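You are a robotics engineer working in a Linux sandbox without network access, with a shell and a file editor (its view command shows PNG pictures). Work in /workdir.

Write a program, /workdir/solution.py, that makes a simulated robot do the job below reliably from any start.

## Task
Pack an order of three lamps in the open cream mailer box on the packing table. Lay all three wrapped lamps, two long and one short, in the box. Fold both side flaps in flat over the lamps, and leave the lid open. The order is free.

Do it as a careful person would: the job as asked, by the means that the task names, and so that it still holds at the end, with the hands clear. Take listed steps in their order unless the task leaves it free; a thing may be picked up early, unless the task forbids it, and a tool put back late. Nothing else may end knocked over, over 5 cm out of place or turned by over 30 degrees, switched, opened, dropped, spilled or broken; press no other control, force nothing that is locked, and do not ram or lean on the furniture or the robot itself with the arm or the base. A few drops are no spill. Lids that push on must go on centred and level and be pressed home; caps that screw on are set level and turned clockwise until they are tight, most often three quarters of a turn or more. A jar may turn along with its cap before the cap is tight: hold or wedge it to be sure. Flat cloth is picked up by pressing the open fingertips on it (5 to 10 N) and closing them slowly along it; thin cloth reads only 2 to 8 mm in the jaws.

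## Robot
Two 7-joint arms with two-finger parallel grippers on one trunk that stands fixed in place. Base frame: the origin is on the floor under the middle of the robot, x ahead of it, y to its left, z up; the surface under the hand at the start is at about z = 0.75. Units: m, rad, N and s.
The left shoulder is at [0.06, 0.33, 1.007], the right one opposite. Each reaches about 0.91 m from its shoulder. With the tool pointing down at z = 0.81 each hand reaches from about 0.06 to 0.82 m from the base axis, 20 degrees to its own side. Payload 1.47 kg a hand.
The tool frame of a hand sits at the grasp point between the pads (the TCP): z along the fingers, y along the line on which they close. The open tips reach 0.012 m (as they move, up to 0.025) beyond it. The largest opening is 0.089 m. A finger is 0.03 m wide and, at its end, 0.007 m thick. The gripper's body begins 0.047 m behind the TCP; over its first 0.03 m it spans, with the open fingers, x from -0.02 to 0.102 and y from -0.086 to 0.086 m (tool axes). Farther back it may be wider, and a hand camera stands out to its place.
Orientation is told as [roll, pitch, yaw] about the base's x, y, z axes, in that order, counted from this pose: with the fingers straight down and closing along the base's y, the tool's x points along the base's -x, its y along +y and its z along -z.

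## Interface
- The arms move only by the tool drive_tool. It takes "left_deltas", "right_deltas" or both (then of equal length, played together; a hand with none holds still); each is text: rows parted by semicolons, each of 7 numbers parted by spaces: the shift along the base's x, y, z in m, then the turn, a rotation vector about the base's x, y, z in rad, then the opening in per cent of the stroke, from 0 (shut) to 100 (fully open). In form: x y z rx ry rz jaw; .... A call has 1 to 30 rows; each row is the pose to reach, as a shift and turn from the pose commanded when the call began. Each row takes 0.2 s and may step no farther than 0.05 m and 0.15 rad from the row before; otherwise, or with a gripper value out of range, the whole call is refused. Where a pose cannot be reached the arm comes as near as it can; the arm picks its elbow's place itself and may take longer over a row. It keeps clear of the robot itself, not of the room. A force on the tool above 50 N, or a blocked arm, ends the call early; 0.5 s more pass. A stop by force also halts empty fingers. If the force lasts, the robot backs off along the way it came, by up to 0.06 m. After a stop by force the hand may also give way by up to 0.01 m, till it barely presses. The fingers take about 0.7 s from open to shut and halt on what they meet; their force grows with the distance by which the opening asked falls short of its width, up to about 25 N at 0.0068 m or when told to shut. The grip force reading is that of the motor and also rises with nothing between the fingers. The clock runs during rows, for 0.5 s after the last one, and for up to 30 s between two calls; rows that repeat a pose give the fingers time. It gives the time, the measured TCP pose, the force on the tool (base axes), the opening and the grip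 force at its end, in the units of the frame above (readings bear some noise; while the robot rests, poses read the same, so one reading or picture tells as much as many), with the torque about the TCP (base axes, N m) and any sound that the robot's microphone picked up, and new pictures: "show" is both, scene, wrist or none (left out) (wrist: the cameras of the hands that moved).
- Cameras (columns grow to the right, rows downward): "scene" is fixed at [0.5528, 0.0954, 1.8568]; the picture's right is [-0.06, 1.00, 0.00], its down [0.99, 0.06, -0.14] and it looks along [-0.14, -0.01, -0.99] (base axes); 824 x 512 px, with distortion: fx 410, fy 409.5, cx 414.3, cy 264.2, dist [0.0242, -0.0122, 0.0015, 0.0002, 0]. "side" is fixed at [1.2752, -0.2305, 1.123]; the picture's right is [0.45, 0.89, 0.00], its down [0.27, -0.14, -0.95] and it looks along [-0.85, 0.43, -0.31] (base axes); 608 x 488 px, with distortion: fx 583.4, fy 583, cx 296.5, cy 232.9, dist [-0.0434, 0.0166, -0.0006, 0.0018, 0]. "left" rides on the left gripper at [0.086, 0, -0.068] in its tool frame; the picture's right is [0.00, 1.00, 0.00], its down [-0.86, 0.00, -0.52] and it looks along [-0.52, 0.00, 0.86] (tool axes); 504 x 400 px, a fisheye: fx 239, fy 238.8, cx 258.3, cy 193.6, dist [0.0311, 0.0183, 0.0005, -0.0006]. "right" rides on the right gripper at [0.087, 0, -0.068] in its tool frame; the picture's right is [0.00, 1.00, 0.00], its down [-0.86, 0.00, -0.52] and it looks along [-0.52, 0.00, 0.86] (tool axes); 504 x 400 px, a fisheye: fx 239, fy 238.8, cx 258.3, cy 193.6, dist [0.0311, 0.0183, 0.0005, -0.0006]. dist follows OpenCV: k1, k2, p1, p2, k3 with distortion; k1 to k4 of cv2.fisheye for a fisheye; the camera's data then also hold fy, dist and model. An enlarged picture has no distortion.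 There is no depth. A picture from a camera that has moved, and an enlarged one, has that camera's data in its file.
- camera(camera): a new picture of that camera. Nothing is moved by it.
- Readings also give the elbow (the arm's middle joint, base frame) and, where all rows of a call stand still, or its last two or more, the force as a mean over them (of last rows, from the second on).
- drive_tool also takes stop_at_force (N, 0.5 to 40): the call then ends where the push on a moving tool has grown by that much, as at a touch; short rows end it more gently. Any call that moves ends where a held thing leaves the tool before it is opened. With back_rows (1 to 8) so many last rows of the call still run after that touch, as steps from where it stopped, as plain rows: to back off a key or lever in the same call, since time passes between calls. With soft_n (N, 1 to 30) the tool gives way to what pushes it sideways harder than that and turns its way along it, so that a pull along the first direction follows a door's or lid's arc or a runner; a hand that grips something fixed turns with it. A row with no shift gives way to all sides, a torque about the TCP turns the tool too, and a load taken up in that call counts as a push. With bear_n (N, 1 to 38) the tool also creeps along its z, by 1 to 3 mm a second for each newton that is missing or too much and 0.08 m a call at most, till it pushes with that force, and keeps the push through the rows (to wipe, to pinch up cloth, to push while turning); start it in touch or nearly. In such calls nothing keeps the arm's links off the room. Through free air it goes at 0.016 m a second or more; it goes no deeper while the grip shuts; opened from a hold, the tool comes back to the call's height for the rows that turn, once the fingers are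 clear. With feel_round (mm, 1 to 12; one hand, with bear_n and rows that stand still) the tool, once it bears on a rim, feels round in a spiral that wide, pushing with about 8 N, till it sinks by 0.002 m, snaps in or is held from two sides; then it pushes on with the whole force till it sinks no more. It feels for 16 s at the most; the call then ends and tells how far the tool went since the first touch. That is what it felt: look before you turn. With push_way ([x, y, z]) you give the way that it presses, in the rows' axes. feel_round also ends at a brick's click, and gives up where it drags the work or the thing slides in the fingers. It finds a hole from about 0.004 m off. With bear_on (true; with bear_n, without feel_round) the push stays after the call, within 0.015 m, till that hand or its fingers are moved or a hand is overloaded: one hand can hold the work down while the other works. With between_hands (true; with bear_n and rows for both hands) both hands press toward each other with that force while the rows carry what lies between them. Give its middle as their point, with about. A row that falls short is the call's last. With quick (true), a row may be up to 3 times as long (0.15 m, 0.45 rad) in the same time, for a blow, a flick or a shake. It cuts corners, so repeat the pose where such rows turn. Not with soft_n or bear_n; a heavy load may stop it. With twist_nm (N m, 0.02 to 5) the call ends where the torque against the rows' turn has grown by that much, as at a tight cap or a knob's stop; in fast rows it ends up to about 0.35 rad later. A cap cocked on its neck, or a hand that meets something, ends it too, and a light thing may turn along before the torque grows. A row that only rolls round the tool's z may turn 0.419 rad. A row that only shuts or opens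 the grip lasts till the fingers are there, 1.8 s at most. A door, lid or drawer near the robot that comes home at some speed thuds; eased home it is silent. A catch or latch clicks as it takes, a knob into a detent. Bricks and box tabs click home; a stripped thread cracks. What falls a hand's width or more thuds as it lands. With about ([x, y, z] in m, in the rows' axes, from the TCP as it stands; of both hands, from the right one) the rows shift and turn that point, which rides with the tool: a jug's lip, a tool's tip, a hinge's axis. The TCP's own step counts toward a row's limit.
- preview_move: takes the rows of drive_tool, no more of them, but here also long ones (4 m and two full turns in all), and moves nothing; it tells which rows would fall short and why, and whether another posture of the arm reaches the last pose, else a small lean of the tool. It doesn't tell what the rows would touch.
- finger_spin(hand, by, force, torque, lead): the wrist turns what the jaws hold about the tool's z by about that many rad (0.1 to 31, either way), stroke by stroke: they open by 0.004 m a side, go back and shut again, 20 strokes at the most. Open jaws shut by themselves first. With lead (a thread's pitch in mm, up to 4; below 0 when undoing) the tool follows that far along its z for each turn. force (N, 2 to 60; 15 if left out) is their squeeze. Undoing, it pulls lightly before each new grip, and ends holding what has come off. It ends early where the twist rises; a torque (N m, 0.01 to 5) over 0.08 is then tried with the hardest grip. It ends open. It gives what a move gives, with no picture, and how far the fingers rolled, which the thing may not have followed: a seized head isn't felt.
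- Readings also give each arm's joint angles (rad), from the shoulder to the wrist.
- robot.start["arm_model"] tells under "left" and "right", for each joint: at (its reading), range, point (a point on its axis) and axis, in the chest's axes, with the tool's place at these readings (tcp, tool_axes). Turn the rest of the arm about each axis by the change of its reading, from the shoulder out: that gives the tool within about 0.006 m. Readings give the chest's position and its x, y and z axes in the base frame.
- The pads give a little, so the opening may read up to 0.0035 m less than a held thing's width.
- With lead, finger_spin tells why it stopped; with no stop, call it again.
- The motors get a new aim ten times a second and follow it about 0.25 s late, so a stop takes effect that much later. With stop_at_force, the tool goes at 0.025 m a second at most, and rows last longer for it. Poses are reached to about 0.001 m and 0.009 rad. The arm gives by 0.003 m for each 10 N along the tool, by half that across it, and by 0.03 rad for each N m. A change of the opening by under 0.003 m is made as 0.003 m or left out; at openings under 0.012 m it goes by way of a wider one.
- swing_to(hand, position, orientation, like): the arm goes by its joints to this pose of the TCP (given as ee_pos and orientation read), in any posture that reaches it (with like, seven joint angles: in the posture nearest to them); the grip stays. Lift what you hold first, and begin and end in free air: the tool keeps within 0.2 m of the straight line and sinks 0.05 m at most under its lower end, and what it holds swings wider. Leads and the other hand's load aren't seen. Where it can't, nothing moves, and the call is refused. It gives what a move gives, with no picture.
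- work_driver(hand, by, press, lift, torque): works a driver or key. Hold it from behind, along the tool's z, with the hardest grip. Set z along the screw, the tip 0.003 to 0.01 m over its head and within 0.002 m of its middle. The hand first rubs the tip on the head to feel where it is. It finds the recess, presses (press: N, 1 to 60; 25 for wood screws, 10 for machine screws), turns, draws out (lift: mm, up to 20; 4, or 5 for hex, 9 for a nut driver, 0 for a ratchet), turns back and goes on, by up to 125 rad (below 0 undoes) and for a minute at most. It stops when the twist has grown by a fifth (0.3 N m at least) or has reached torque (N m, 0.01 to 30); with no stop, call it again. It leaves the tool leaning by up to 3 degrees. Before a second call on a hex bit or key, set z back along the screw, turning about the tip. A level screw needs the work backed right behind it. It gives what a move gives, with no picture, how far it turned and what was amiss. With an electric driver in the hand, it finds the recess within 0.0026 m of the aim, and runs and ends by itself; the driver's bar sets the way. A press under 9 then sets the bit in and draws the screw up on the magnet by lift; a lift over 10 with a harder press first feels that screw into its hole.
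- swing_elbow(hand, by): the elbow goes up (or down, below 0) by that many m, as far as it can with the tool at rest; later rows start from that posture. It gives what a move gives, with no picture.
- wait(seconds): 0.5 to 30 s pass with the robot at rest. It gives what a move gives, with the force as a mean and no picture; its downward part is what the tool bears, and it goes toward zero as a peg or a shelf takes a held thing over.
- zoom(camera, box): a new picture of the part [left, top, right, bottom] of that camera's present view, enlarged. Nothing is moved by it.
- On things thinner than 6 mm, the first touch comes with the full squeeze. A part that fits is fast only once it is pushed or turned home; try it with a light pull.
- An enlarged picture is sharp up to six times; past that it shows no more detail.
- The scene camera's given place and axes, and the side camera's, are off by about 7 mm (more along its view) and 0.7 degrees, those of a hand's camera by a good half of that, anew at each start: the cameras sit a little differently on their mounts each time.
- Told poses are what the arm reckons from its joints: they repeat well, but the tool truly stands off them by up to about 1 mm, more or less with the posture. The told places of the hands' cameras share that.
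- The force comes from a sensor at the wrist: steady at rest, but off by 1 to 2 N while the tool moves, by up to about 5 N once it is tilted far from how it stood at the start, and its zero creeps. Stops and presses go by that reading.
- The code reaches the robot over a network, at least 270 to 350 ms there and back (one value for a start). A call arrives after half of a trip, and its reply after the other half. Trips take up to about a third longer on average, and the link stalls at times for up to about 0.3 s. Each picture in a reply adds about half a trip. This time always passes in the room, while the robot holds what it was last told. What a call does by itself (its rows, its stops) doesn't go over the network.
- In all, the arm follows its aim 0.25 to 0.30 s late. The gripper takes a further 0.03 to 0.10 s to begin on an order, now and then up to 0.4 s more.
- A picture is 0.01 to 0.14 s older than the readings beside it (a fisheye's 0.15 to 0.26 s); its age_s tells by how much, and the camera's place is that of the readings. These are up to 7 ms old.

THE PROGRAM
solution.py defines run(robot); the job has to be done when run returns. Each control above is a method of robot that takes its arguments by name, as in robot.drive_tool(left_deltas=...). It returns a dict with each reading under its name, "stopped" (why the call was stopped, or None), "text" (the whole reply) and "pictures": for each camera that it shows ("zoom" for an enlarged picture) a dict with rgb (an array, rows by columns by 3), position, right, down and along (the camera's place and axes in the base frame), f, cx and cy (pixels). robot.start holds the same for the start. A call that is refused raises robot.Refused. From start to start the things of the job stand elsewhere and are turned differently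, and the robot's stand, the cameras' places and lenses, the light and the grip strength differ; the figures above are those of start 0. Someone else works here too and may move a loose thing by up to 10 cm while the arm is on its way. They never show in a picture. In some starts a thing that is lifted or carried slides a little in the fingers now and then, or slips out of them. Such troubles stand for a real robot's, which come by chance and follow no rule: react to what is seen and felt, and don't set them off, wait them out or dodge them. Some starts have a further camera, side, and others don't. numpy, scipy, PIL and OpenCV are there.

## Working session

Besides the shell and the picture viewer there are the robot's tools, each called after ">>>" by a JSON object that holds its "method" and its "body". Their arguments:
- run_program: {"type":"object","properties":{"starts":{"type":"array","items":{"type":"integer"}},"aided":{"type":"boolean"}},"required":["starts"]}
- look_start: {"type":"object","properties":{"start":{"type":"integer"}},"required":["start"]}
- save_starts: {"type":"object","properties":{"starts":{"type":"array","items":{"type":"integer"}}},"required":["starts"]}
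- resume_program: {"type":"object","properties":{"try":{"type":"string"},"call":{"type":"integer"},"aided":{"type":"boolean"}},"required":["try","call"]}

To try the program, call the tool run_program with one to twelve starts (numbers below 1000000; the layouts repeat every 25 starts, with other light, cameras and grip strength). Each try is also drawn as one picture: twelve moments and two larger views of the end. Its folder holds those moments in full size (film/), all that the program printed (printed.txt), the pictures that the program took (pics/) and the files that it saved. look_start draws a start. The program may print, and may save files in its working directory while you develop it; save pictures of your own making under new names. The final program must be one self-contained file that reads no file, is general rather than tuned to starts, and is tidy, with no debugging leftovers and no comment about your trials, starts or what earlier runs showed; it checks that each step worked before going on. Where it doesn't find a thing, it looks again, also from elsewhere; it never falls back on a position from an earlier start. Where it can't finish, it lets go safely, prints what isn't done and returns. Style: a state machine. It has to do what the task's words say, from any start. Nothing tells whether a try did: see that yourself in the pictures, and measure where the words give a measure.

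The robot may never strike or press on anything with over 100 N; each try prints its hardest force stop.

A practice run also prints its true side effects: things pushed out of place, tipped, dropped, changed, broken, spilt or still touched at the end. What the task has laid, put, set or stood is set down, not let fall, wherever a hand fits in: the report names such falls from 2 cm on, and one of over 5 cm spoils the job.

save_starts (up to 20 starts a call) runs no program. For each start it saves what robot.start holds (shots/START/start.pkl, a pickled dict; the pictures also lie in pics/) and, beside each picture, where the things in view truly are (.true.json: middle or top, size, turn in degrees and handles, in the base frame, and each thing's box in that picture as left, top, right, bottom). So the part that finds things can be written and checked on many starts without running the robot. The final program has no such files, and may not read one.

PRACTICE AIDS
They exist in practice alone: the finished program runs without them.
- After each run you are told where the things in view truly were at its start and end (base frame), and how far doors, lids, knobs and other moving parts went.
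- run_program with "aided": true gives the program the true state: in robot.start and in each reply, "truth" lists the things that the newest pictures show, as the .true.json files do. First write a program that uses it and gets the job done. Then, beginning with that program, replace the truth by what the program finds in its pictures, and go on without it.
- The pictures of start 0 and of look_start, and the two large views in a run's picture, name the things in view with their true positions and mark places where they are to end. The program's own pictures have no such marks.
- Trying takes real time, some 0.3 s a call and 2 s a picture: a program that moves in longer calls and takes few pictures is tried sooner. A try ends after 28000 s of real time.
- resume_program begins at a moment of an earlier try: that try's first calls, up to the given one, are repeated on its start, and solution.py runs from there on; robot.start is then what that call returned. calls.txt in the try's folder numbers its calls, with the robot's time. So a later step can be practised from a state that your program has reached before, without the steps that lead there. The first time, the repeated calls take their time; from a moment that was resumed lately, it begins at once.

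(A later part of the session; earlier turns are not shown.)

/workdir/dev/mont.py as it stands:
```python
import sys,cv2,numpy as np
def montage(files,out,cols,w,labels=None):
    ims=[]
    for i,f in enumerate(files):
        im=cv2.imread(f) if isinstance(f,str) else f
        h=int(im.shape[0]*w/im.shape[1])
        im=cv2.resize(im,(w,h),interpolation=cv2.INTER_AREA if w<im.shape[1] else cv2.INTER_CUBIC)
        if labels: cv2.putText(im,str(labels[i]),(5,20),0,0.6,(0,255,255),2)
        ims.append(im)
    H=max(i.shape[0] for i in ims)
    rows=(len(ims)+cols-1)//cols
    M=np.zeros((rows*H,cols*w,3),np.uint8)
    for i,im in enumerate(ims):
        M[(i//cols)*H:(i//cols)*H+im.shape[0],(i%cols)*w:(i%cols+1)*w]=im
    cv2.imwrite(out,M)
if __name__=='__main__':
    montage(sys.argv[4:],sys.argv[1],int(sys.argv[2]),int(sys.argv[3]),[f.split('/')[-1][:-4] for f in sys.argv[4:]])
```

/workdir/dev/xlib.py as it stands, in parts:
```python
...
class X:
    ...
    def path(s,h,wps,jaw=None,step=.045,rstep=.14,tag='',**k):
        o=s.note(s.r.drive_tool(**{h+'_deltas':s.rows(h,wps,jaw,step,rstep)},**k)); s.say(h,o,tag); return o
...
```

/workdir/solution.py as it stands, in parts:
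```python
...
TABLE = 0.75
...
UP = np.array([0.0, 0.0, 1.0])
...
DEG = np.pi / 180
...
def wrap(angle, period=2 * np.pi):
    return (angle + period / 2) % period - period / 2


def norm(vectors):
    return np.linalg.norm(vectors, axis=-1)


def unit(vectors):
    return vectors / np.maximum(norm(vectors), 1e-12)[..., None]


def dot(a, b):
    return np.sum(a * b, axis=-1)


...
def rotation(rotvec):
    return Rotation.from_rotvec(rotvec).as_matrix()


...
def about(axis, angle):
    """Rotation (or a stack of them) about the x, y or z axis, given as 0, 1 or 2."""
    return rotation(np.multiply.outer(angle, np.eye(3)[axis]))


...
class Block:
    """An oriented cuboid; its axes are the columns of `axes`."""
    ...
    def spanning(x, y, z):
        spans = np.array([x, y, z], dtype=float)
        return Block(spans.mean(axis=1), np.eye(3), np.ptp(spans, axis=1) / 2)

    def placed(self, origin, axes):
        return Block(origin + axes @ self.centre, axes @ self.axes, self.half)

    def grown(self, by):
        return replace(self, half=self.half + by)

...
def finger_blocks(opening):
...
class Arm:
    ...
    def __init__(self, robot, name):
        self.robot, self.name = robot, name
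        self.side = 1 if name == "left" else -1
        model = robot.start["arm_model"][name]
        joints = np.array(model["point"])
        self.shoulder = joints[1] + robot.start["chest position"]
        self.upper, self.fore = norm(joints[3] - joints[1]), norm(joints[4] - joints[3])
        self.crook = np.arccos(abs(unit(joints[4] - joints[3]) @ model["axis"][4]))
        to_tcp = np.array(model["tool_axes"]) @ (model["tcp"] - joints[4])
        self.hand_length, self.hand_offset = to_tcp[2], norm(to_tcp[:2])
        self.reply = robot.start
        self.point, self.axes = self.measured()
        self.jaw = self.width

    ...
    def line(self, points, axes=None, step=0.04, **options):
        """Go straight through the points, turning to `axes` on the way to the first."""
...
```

View /workdir/dev/m.png

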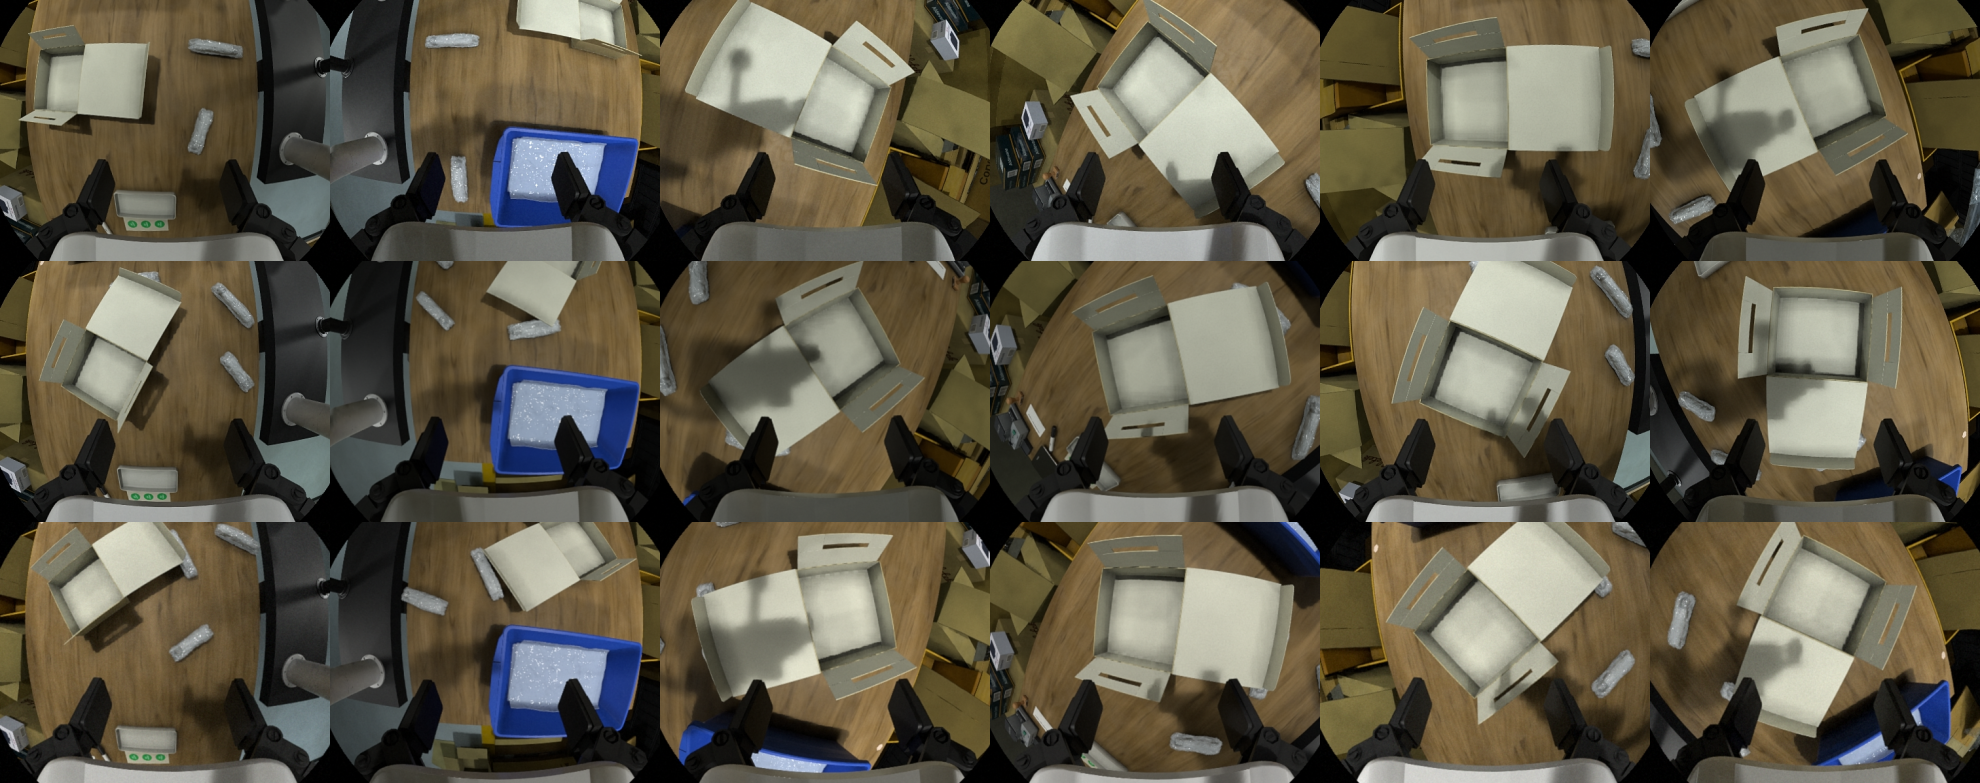

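```bash
cd /workdir/dev/src && cat > p3_things.py <<'E'
# --------------------------------------------------------------------------- the things

INNER_X, INNER_Y, WALL, RIM, FLOOR = 0.097, 0.088, 0.003, 0.060, 0.003
HINGE_X, HINGE_Z, FLAP_LENGTH, FLAP_HALF = 0.100, 0.058, 0.075, 0.085
SLOT_FROM, SLOT_TO, SLOT_HALF = 0.041, 0.053, 0.043
LID_LENGTH, LID_HALF, TUCK_LENGTH, TUCK_HALF, TUCK_FOLD = 0.177, 0.100, 0.030, 0.095, 68 * DEG
SIDES = (1, -1)
NOTHING, CREAM, KRAFT = 0, 1, 2
LAMP_HEIGHT = 0.042


@dataclass(frozen=True)
class Kind:
    length: float
    width: float


KINDS = (Kind(0.171, 0.039), Kind(0.158, 0.050), Kind(0.134, 0.042))


@dataclass(frozen=True, eq=False)
class Lamp:
    """A wrapped lamp; the first of its axes runs along it."""
    kind: Kind
    centre: np.ndarray
    axes: np.ndarray

    @property
    def yaw(self):
        return np.arctan2(self.axes[1, 0], self.axes[0, 0])

    def blocks(self):
        """Two crossed blocks stand in for the rounded section."""
        length, width = self.kind.length / 2, self.kind.width / 2
        return [Block(self.centre, self.axes, np.array([length, width, LAMP_HEIGHT / 2 - 0.005])),
                Block(self.centre, self.axes, np.array([length, width - 0.005, LAMP_HEIGHT / 2]))]

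    def ends(self):
        return self.centre + np.outer([-0.5, 0.5], self.axes[:, 0]) * self.kind.length

    def miss(self, eye, rays):
        """How far each ray passes outside the lamp (below zero: through it)."""
        rounding = 0.016
        core = np.array([self.kind.length, self.kind.width, LAMP_HEIGHT]) / 2 - [0, rounding, rounding]
        start, way = (eye - self.centre) @ self.axes, rays @ self.axes
        nearest = -(way[:, 1:] @ start[1:]) / np.maximum(dot(way[:, 1:], way[:, 1:]), 1e-6)
        depths = nearest[:, None] + np.linspace(-0.021, 0.021, 7) / np.maximum(norm(way[:, 1:]), 0.3)[:, None]
        beyond = np.abs(start + depths[..., None] * way[:, None]) - core
        radial, axial = norm(np.maximum(beyond[..., 1:], 0)) - rounding + 0.008, beyond[..., 0] + 0.008
        outside = np.hypot(np.maximum(radial, 0), np.maximum(axial, 0))
        return (outside + np.minimum(np.maximum(radial, axial), 0) - 0.008).min(axis=1)


def sheet(hinge, across, outward, half, length, start=0.0):
    """A card that runs `outward` from the middle of its hinge; across x outward is its cream side."""
    across, outward = np.array(across, dtype=float), np.array(outward, dtype=float)
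    return Block(hinge + outward * (start + length) / 2, np.c_[across, outward, np.cross(across, outward)],
                 np.array([half, (length - start) / 2, 0.0]))


@dataclass(frozen=True)
class Box:
    """The mailer box.  In its own frame the flaps are at +x and -x and the lid is at +y."""
    x: float
    y: float
    yaw: float
    flaps: tuple = (110 * DEG, 110 * DEG)       # in the order of SIDES; 0 is folded flat
    lid: float = 181 * DEG

    @property
    def origin(self):
        return np.array([self.x, self.y, TABLE])

    @property
    def axes(self):
        return about(2, self.yaw)

    def to_world(self, points):
        return np.asarray(points) @ self.axes.T + self.origin

    def to_own(self, points):
        return (points - self.origin) @ self.axes

    def adjusted(self, by):
        """The box with its pose changed, and its flaps and lid as well if `by` is that long."""
        x, y, yaw, *flaps, lid = np.pad(by, (0, 6 - len(by))) + [self.x, self.y, self.yaw, *self.flaps, self.lid]
        return Box(x, y, yaw, tuple(flaps), lid)

    def shift_from(self, other):
        return np.array([self.x - other.x, self.y - other.y, wrap(self.yaw - other.yaw)])

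    def flap(self, side):
        return self.flaps[SIDES.index(side)]

    def with_flap(self, side, angle):
        return replace(self, flaps=tuple(angle if s == side else self.flap(s) for s in SIDES))

    def surrounds(self, point):
        return bool(np.all(np.abs(self.to_own(point)[..., :2]) < [INNER_X + WALL, INNER_Y + WALL]))

    def flap_sheet(self, side, half=FLAP_HALF, length=FLAP_LENGTH, start=0.0):
        outward = [-side * np.cos(self.flap(side)), 0, np.sin(self.flap(side))]
        card = sheet(np.array([side * HINGE_X, 0, HINGE_Z]), [0, -side, 0], outward, half, length, start)
        return replace(card, centre=card.centre + 0.001 * card.axes[:, 2]).placed(self.origin, self.axes)

    def tray_sheets(self):
        cards = [sheet(np.array([0, -INNER_Y, FLOOR]), [1, 0, 0], [0, 1, 0], INNER_X, 2 * INNER_Y)]
        for side in SIDES:
            cards.append(sheet(np.array([side * INNER_X, 0, 0]), [0, -side, 0], UP, INNER_Y, HINGE_Z))
            cards.append(sheet(np.array([0, side * INNER_Y, 0]), [side, 0, 0], UP, INNER_X, RIM))
        return [card.placed(self.origin, self.axes) for card in cards]

    def lid_sheets(self):
        hinge = np.array([0, INNER_Y + WALL, RIM + 0.002])
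        lid, tuck = (np.array([0, -np.cos(a), np.sin(a)]) for a in (self.lid, self.lid - TUCK_FOLD))
        cards = [sheet(hinge, [1, 0, 0], lid, LID_HALF, LID_LENGTH, -WALL),
                 sheet(hinge + LID_LENGTH * lid, [1, 0, 0], tuck, TUCK_HALF, TUCK_LENGTH)]
        return [card.placed(self.origin, self.axes) for card in cards]

    def sheets(self, flaps=SIDES):
        return self.tray_sheets() + self.lid_sheets() + [self.flap_sheet(side) for side in flaps]

    def slots(self):
        return [self.flap_sheet(side, SLOT_HALF, SLOT_TO, SLOT_FROM) for side in SIDES]

    def blocks(self, flaps=SIDES):
        """Walls, lid and the given flaps, with their thickness."""
        return [Block(card.centre - WALL / 2 * card.axes[:, 2], card.axes, card.half + [0, 0, WALL / 2])
                for card in self.sheets(flaps)[1:]]

    def trace(self, eye, rays):
        """What each ray meets first (NOTHING, CREAM or KRAFT), and how far away."""
        def meet(card):
            start, way = (eye - card.centre) @ card.axes, rays @ card.axes
            distance = -start[2] / np.where(np.abs(way[:, 2]) < 1e-9, 1e-9, way[:, 2])
            spot = start[:2] + distance[:, None] * way[:, :2]
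            return np.where((distance > 0) & np.all(np.abs(spot) < card.half[:2], axis=1), distance, np.inf)

        cards = self.sheets()
        distances = np.array([meet(card) for card in cards])
        distances[-2:][np.isfinite([meet(slot) for slot in self.slots()])] = np.inf
        faces = np.array([CREAM if (eye - card.centre) @ card.axes[:, 2] > 0 else KRAFT for card in cards])
        nearest = distances.min(axis=0)
        return np.where(np.isfinite(nearest), faces[distances.argmin(axis=0)], NOTHING), nearest

    def outline(self):
        """Points along the edges of all cards, and the edges' directions."""
        points, directions = [], []
        for card in self.sheets()[1:] + self.slots():
            for run, over in ((0, 1), (1, 0)):
                count = int(card.half[run] / 0.004)
                along = np.outer(np.linspace(-1, 1, count + 2)[1:-1] * card.half[run], card.axes[:, run])
                for side in SIDES:
                    points.append(card.centre + along + side * card.half[over] * card.axes[:, over])
                    directions.append(np.tile(card.axes[:, run], (count, 1)))
        return np.concatenate(points), np.concatenate(directions)


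E
cat > p4_vision.py <<'E'
# --------------------------------------------------------------------------- seeing

# Hues are log(blue / red), counted from that of the box's cream inside.
PALE_FROM, LAMP_FROM, BLUE_FROM, WOOD_HUE = -0.19, 0.055, 0.45, -0.48
MOUNT_SPREAD = np.array([0.004] * 3 + [0.007] * 3 + [0.7])


class Camera:
    """A hand camera and what has been learnt about it: its colour cast and how it is mounted."""

    def __init__(self, picture):
        self.focal = np.array([picture["f"], picture["fy"]])
        self.middle = np.array([picture["cx"], picture["cy"]])
        self.lens = np.polynomial.Polynomial([0, 1, *itertools.chain(*((0, k) for k in picture["dist"]))])
        self.mount = np.zeros(7)        # shift, turn, and how many pixels pale areas bloom
        self.cream = None
        rows, columns = picture["rgb"].shape[:2]
        plane = (np.dstack(np.meshgrid(np.arange(columns), np.arange(rows))) - self.middle) / self.focal
        angles = np.linspace(0, 1.5, 600)
        angle = np.interp(norm(plane), self.lens(angles), angles)
        self.rays = np.dstack([unit(plane) * np.sin(angle)[..., None], np.cos(angle)])
        self.lit = angle < 1.05

    def pixels(self, local):
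        angle = np.minimum(np.arctan2(norm(local[..., :2]), local[..., 2]), 1.5)
        return self.middle + self.focal * unit(local[..., :2]) * self.lens(angle)[..., None]


class View:
    """One picture from a hand camera, as a map of hues."""

    def __init__(self, camera, picture, tool, opening):
        self.camera, self.tool = camera, tool
        self.told_eye = np.array(picture["position"])
        self.told_axes = np.c_[picture["right"], picture["down"], picture["along"]]
        rgb = cv2.GaussianBlur(picture["rgb"].astype(np.float32), (0, 0), 0.8)
        self.raw_hue = np.log((rgb[..., 2] + 1) / (rgb[..., 0] + 1))
        self.brightness = rgb.max(axis=2)
        self.clear = (camera.lit & ~self.own_hand(opening)).astype(np.float32)
        if camera.cream is None:
            camera.cream = np.median(self.raw_hue[self.clear > 0]) - WOOD_HUE
        self.cream = camera.cream

    def own_hand(self, opening):
        mask = np.zeros(self.raw_hue.shape, np.uint8)
        doubt = 0.002 if self.camera.mount.any() else 0.007
        palm = [Block.spanning((-0.023, 0.023), (y, y + 0.0265), (-0.12, -0.047))
                for y in np.arange(-2, 2) * 0.0265]
        for block in finger_blocks(opening) + palm:
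            corners = self.project(block.grown(doubt).placed(*self.tool).corners())
            cv2.fillConvexPoly(mask, cv2.convexHull(np.int32(corners.round())), 1)
        return mask > 0

    def pose(self, nudge=0.0):
        mount = self.camera.mount + nudge
        return self.told_eye + self.told_axes @ mount[:3], self.told_axes @ rotation(mount[3:6])

    @property
    def eye(self):
        return self.pose()[0]

    def project(self, points, nudge=0.0):
        eye, axes = self.pose(nudge)
        return self.camera.pixels((points - eye) @ axes)

    def rays(self, where):
        return self.camera.rays[where] @ self.pose()[1].T

    def above(self, hue, softness=0.12):
        """From 0 to 1: how surely each pixel is paler than `hue`, short of the bin's blue."""
        seen = self.raw_hue - self.cream
        return np.float32(np.clip(0.5 + np.minimum(seen - hue, BLUE_FROM - seen) / softness, 0, 1))

    def grid(self, step):
        """Mask of every step-th pixel that the hand does not hide."""
        chosen = np.zeros(self.clear.shape, bool)
        chosen[::step, ::step] = True
        return chosen & (self.clear > 0)


def sample(image, pixels):
    """Bilinear samples at a two-dimensional array of pixels; 0 outside the picture."""
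    return cv2.remap(image, np.float32(pixels), None, cv2.INTER_LINEAR)


class Plan:
    """A grid over the table, for pictures seen as from above."""

    def __init__(self, cell):
        self.cell = cell
        x, y = np.meshgrid(np.arange(0.08, 1.22, cell), np.arange(-0.68, 0.72, cell), indexing="ij")
        self.points = np.dstack([x, y, np.full_like(x, TABLE)])

    def window(self, reach):
        """Offsets from the middle cell of a square kernel."""
        steps = np.arange(-int(reach / self.cell), int(reach / self.cell) + 1) * self.cell
        return np.dstack(np.meshgrid(steps, steps, [0.0], indexing="ij"))

    def look(self, view, image, height):
        """The image on a level plane, and where it is seen at all."""
        pixels = view.project(self.points + height * UP)
        return sample(image, pixels), sample(view.clear, pixels) > 0.99


def correlate(image, kernel):
    return cv2.filter2D(np.float32(image), -1, np.float32(kernel), borderType=cv2.BORDER_CONSTANT)


def match_edges(view, box, search):
    """Pair the box's cream outline with the picture's: point numbers, normals, positions along them."""
    points, directions = box.outline()
    sight = points - view.eye
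    pixel = unit(np.cross(directions, sight)) * norm(sight)[:, None] / view.camera.focal[0]
    cream = np.array([box.trace(view.eye, sight + shift * pixel)[0] == CREAM for shift in (-3, -0.1, 0.1, 3)])
    index = np.flatnonzero((cream[0] == cream[1]) & (cream[1] != cream[2]) & (cream[2] == cream[3]))
    spots = view.project(points[index])
    normals = unit(view.project(points[index] + np.where(cream[1], 1, -1)[index, None] * pixel[index]) - spots)
    steps = np.arange(-search - 2, search + 3)
    lines = spots[:, None] + steps[:, None] * normals[:, None]
    pale, clear = sample(view.above(PALE_FROM, 0.3), lines), sample(view.clear, lines) > 0.99
    falls = ((pale[:, :-3] > 0.5) & (pale[:, 1:-2] > 0.5) & (pale[:, 2:-1] <= 0.5) & (pale[:, 3:] <= 0.5)
             & clear[:, :-3] & clear[:, 3:])
    places = steps[1:-2] + (pale[:, 1:-2] - 0.5) / np.maximum(pale[:, 1:-2] - pale[:, 2:-1], 1e-6)
    nearest = np.where(falls, np.abs(places), np.inf).argmin(axis=1)
    found = falls.any(axis=1)
    positions = dot(spots, normals) + places[np.arange(len(index)), nearest]
    return index[found], normals[found], positions[found]


def fit_box(views, box, searches=(12, 6, 3, 3), calibrate=False):
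    """Fit the box to its outline in the views; with `calibrate`, the cameras' mounts as well."""
    cameras = list(dict.fromkeys(view.camera for view in views)) if calibrate else []
    spread = np.concatenate([[0.02, 0.02, 0.15, 0.01, 0.01, 0.005]] + [MOUNT_SPREAD] * len(cameras))
    changed, small = np.zeros(6), 1e-5
    for search in searches:
        points = box.outline()[0]
        varied = [box.adjusted(step).outline()[0] for step in small * np.eye(6)]
        slopes, errors = [], []
        for view in views:
            index, normals, positions = match_edges(view, box, search)
            expected = dot(view.project(points[index]), normals)
            slope = np.zeros((len(index), len(spread)))
            for i in range(6):
                slope[:, i] = (dot(view.project(varied[i][index]), normals) - expected) / small
            if calibrate:
                first = 6 + 7 * cameras.index(view.camera)
                for i, nudge in enumerate(small * np.eye(7)[:6]):
                    slope[:, first + i] = (dot(view.project(points[index], nudge), normals) - expected) / small
                slope[:, first + 6] = 1
            slopes.append(slope)
            errors.append(positions - expected - view.camera.mount[6])
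        slopes, errors = np.concatenate(slopes), np.concatenate(errors)
        so_far = np.concatenate([changed] + [camera.mount for camera in cameras])
        step = np.zeros(len(spread))
        for _ in range(6):
            weights = 0.3 / (1 + ((errors - slopes @ step) / (0.2 * search)) ** 2)
            step = np.linalg.solve(slopes.T @ (weights[:, None] * slopes) + np.diag(spread ** -2.0),
                                   slopes.T @ (weights * errors) - so_far / spread ** 2)
        box, changed = box.adjusted(step[:6]), changed + step[:6]
        for camera, change in zip(cameras, step[6:].reshape(-1, 7)):
            camera.mount = camera.mount + change
    return box


def agreement(views, box):
    """From 0 to 1: how well the pale areas in and round the box match the model."""
    both = either = 0
    for view in views:
        chosen = view.grid(3)
        expected = np.zeros(chosen.shape, np.uint8)
        expected[chosen] = box.trace(view.eye, view.rays(chosen))[0] == CREAM
        near = chosen & (cv2.dilate(expected, np.ones((25, 25), np.uint8)) > 0)
        pale = view.above(PALE_FROM) > 0.5
        both += np.sum(near & pale & (expected > 0))
        either += np.sum(near & (pale | (expected > 0)))
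    return both / max(either, 200)


def find_box(views, like):
    """Search the whole table for a box with the flaps and lid of `like`."""
    plan = Plan(0.01)
    looks = [plan.look(view, view.above(PALE_FROM) - view.above(0.3), RIM) for view in views]
    votes = sum((2 * cream - 1) * seen for cream, seen in looks) / np.maximum(sum(s for _, s in looks), 1)
    window, high = plan.window(0.32), (TABLE + 10) * UP
    peaks = []
    for yaw in np.arange(0, 360, 7.5) * DEG:
        rays = (window + (TABLE + RIM) * UP - high).reshape(-1, 3)
        shape = np.uint8(replace(like, x=0.0, y=0.0, yaw=yaw).trace(high, rays)[0] == CREAM)
        shape = shape.reshape(window.shape[:2])
        score = correlate(votes, 1.7 * shape - 0.7 * cv2.dilate(shape, np.ones((7, 7), np.uint8)))
        x, y, _ = plan.points.reshape(-1, 3)[score.argmax()]
        peaks.append((score.max(), replace(like, x=x, y=y, yaw=yaw)))
    guesses = []
    for _, box in sorted(peaks, key=lambda peak: -peak[0]):
        if len(guesses) < 4 and all(abs(wrap(box.yaw - other.yaw)) > 20 * DEG for other in guesses):
            guesses.append(box)
    return max((fit_box(views, box, (24, 16, 10, 6, 3)) for box in guesses), key=lambda box: agreement(views, box))


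E
cd /workdir && cat > dev/build.sh <<'E'
#!/bin/bash
cd /workdir; cat dev/src/p*.py > dev/sol.py; cat dev/sol.py "$@" > solution.py
E
chmod +x dev/build.sh; cat dev/src/p*.py > dev/sol.py
cat > dev/t1.py <<'E'
import pickle,sys,time,glob
sys.path.insert(0,'dev')
from mont import *
from sol import *
np.set_printoptions(precision=1,suppress=True,linewidth=150)
def tbox(T):
    r=np.array(T['mailer box right flap']['pivot']);l=np.array(T['mailer box left flap']['pivot']); c=(r+l)/2; d=np.array(T['mailer box tuck flap']['pivot'])-c
    return Box(c[0],c[1],np.arctan2(d[1],d[0])-np.pi/2)
if __name__=='__main__':
  ims=[]
  for f in sorted(glob.glob('runs/012*/data.pkl')):
    out,T,L=pickle.load(open(f,'rb')); t=time.time()
    C={o[1]:Camera(o[4]) for o in out[:2]}
    V=[View(C[o[1]],o[4],o[2],o[3]) for o in out]; tb=tbox(T)
    b=find_box(V[:4],Box(0,0,0)); print(f,b.shift_from(tb)*[1000,1000,57],round(agreement(V[:4],b),2),round(time.time()-t,1))
    b=fit_box(V,b,(12,8,5,3,3),True); print('   cal',b.shift_from(tb)*[1000,1000,57],np.array([*b.flaps,b.lid])/DEG,[round(agreement([v],b),2) for v in V])
    for c in C.values(): print('     ',c.mount*([1000]*3+[57]*3+[1]))
    cr=[]
    for v in V:
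        g=v.grid(3); k=b.trace(v.eye,v.rays(g))[0]==CREAM; cr.append(round(float(np.median(v.raw_hue[g][k])-v.cream),3))
    print('     cream',cr,' single', [fit_box([v],b).shift_from(b)*[1000,1000,57] for v in V[2:]])
    for v,o in list(zip(V,out))[4:8:3]:
        im=cv2.resize(o[4]['rgb'][...,::-1],None,fx=2,fy=2,interpolation=cv2.INTER_CUBIC)
        i,n,p=match_edges(v,b,5); uv=v.project(b.outline()[0][i]); e=p-dot(uv,n)-v.camera.mount[6]
        for a,nn,ee in zip(uv,n,e):
            cv2.line(im,np.int32(a*2+1),np.int32((a+nn*ee*8)*2+1),(0,0,255),1); cv2.circle(im,np.int32(a*2+1),1,(255,0,0),-1)
        ims.append(im)
  montage(ims[:4],'dev/m.png',2,800)
E
python3 dev/t1.py
```

```text
runs/012_start16/data.pkl [ 1.3 -0.4 -0. ] 0.93 1.3
   cal [ 0.3 -1.3  0. ] [110.6 110.6 180.9] [np.float64(0.88), np.float64(0.96), np.float64(0.96), np.float64(0.97), np.float64(0.97), np.float64(0.96), np.float64(0.97), np.float64(0.97)]
      [ 0.   3.5 -5.4 -0.1 -0.2  0.4  0.3]
      [-3.2 -3.   2.2  0.1  0.2  0.3 -0.2]
     cream [-0.03, -0.035, -0.01, -0.037, -0.043, -0.038, -0.004, -0.006]  single [array([-0.4,  2.3, -0.3]), array([ 0.2,  0.5, -0.6]), array([ 0.6, -0.6, -0.1]), array([ 0.3,  0.3, -0. ]), array([-0.8, -0.7,  0.4]), array([-0.5, -0. ,  0.2])]
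runs/012_start4/data.pkl [-2.5  1.9  1.5] 0.92 1.1
   cal [-1.1  0.9  0.3] [110.6 110.5 181.3] [np.float64(0.96), np.float64(0.9), np.float64(0.96), np.float64(0.99), np.float64(0.97), np.float64(0.98), np.float64(0.97), np.float64(0.97)]
      [ 2.7 -5.4 -5.  -0.5  0.2 -0.1  0.1]
      [ 0.5  2.3 -2.3  0.4  0.2 -0.   0.1]
     cream [-0.025, 0.019, -0.027, 0.021, 0.015, 0.02, -0.027, -0.033]  single [array([ 0.2, -0.2, -0.1]), array([-0.4,  0.2,  0.1]), array([2.9, 0.7, 0.1]), array([0.5, 0.7, 0.2]), array([-0.2, -0.7, -0.1]), array([-0.3, -0.8, -0. ])]
runs/012_start5/data.pkl [-0.2 -0.7  0.1] 0.92 1.3
   cal [ 0.5 -0.8  0.1] [110.5 110.3 181.5] [np.float64(0.91), np.float64(0.9), np.float64(0.95), np.float64(0.91), np.float64(0.95), np.float64(0.96), np.float64(0.96), np.float64(0.95)]
      [ 0.3 -2.7 -1.1 -0.   0.1 -0.1 -0. ]
      [-2.7 -1.4 -2.1  0.   0.5  0.4  0.8]
     cream [-0.08, 0.042, -0.026, 0.045, 0.02, 0.04, -0.025, -0.034]  single [array([-0.5,  1.3,  0.1]), array([-0.1, -0.2, -0.1]), array([ 0.8, -0.3, -0.1]), array([ 0.5, -0.2, -0.1]), array([-1.5, -1. ,  0. ]), array([-1.7,  0.9,  0.2])]
runs/012_start7/data.pkl [-1.3 -1.2 -0.3] 0.9 1.3
   cal [-1.1  0.1  0.1] [110.4 110.7 181.4] [np.float64(0.79), np.float64(0.89), np.float64(0.95), np.float64(0.92), np.float64(0.97), np.float64(0.97), np.float64(0.96), np.float64(0.97)]
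      [ 1.8  0.1  4.8  0.  -0.1 -0.3  0.5]
      [-0.7  0.5  8.7  0.3  0.4  0.3  0.1]
     cream [0.003, -0.02, 0.003, -0.021, -0.034, -0.023, 0.004, -0.001]  single [array([-0.3,  0.6,  0.2]), array([-0.1, -0.1,  0. ]), array([-0.3, -0.1,  0.1]), array([-0.6, -0.3,  0.1]), array([ 0.5, -0. , -0.1]), array([ 0.4,  0.2, -0. ])]
```

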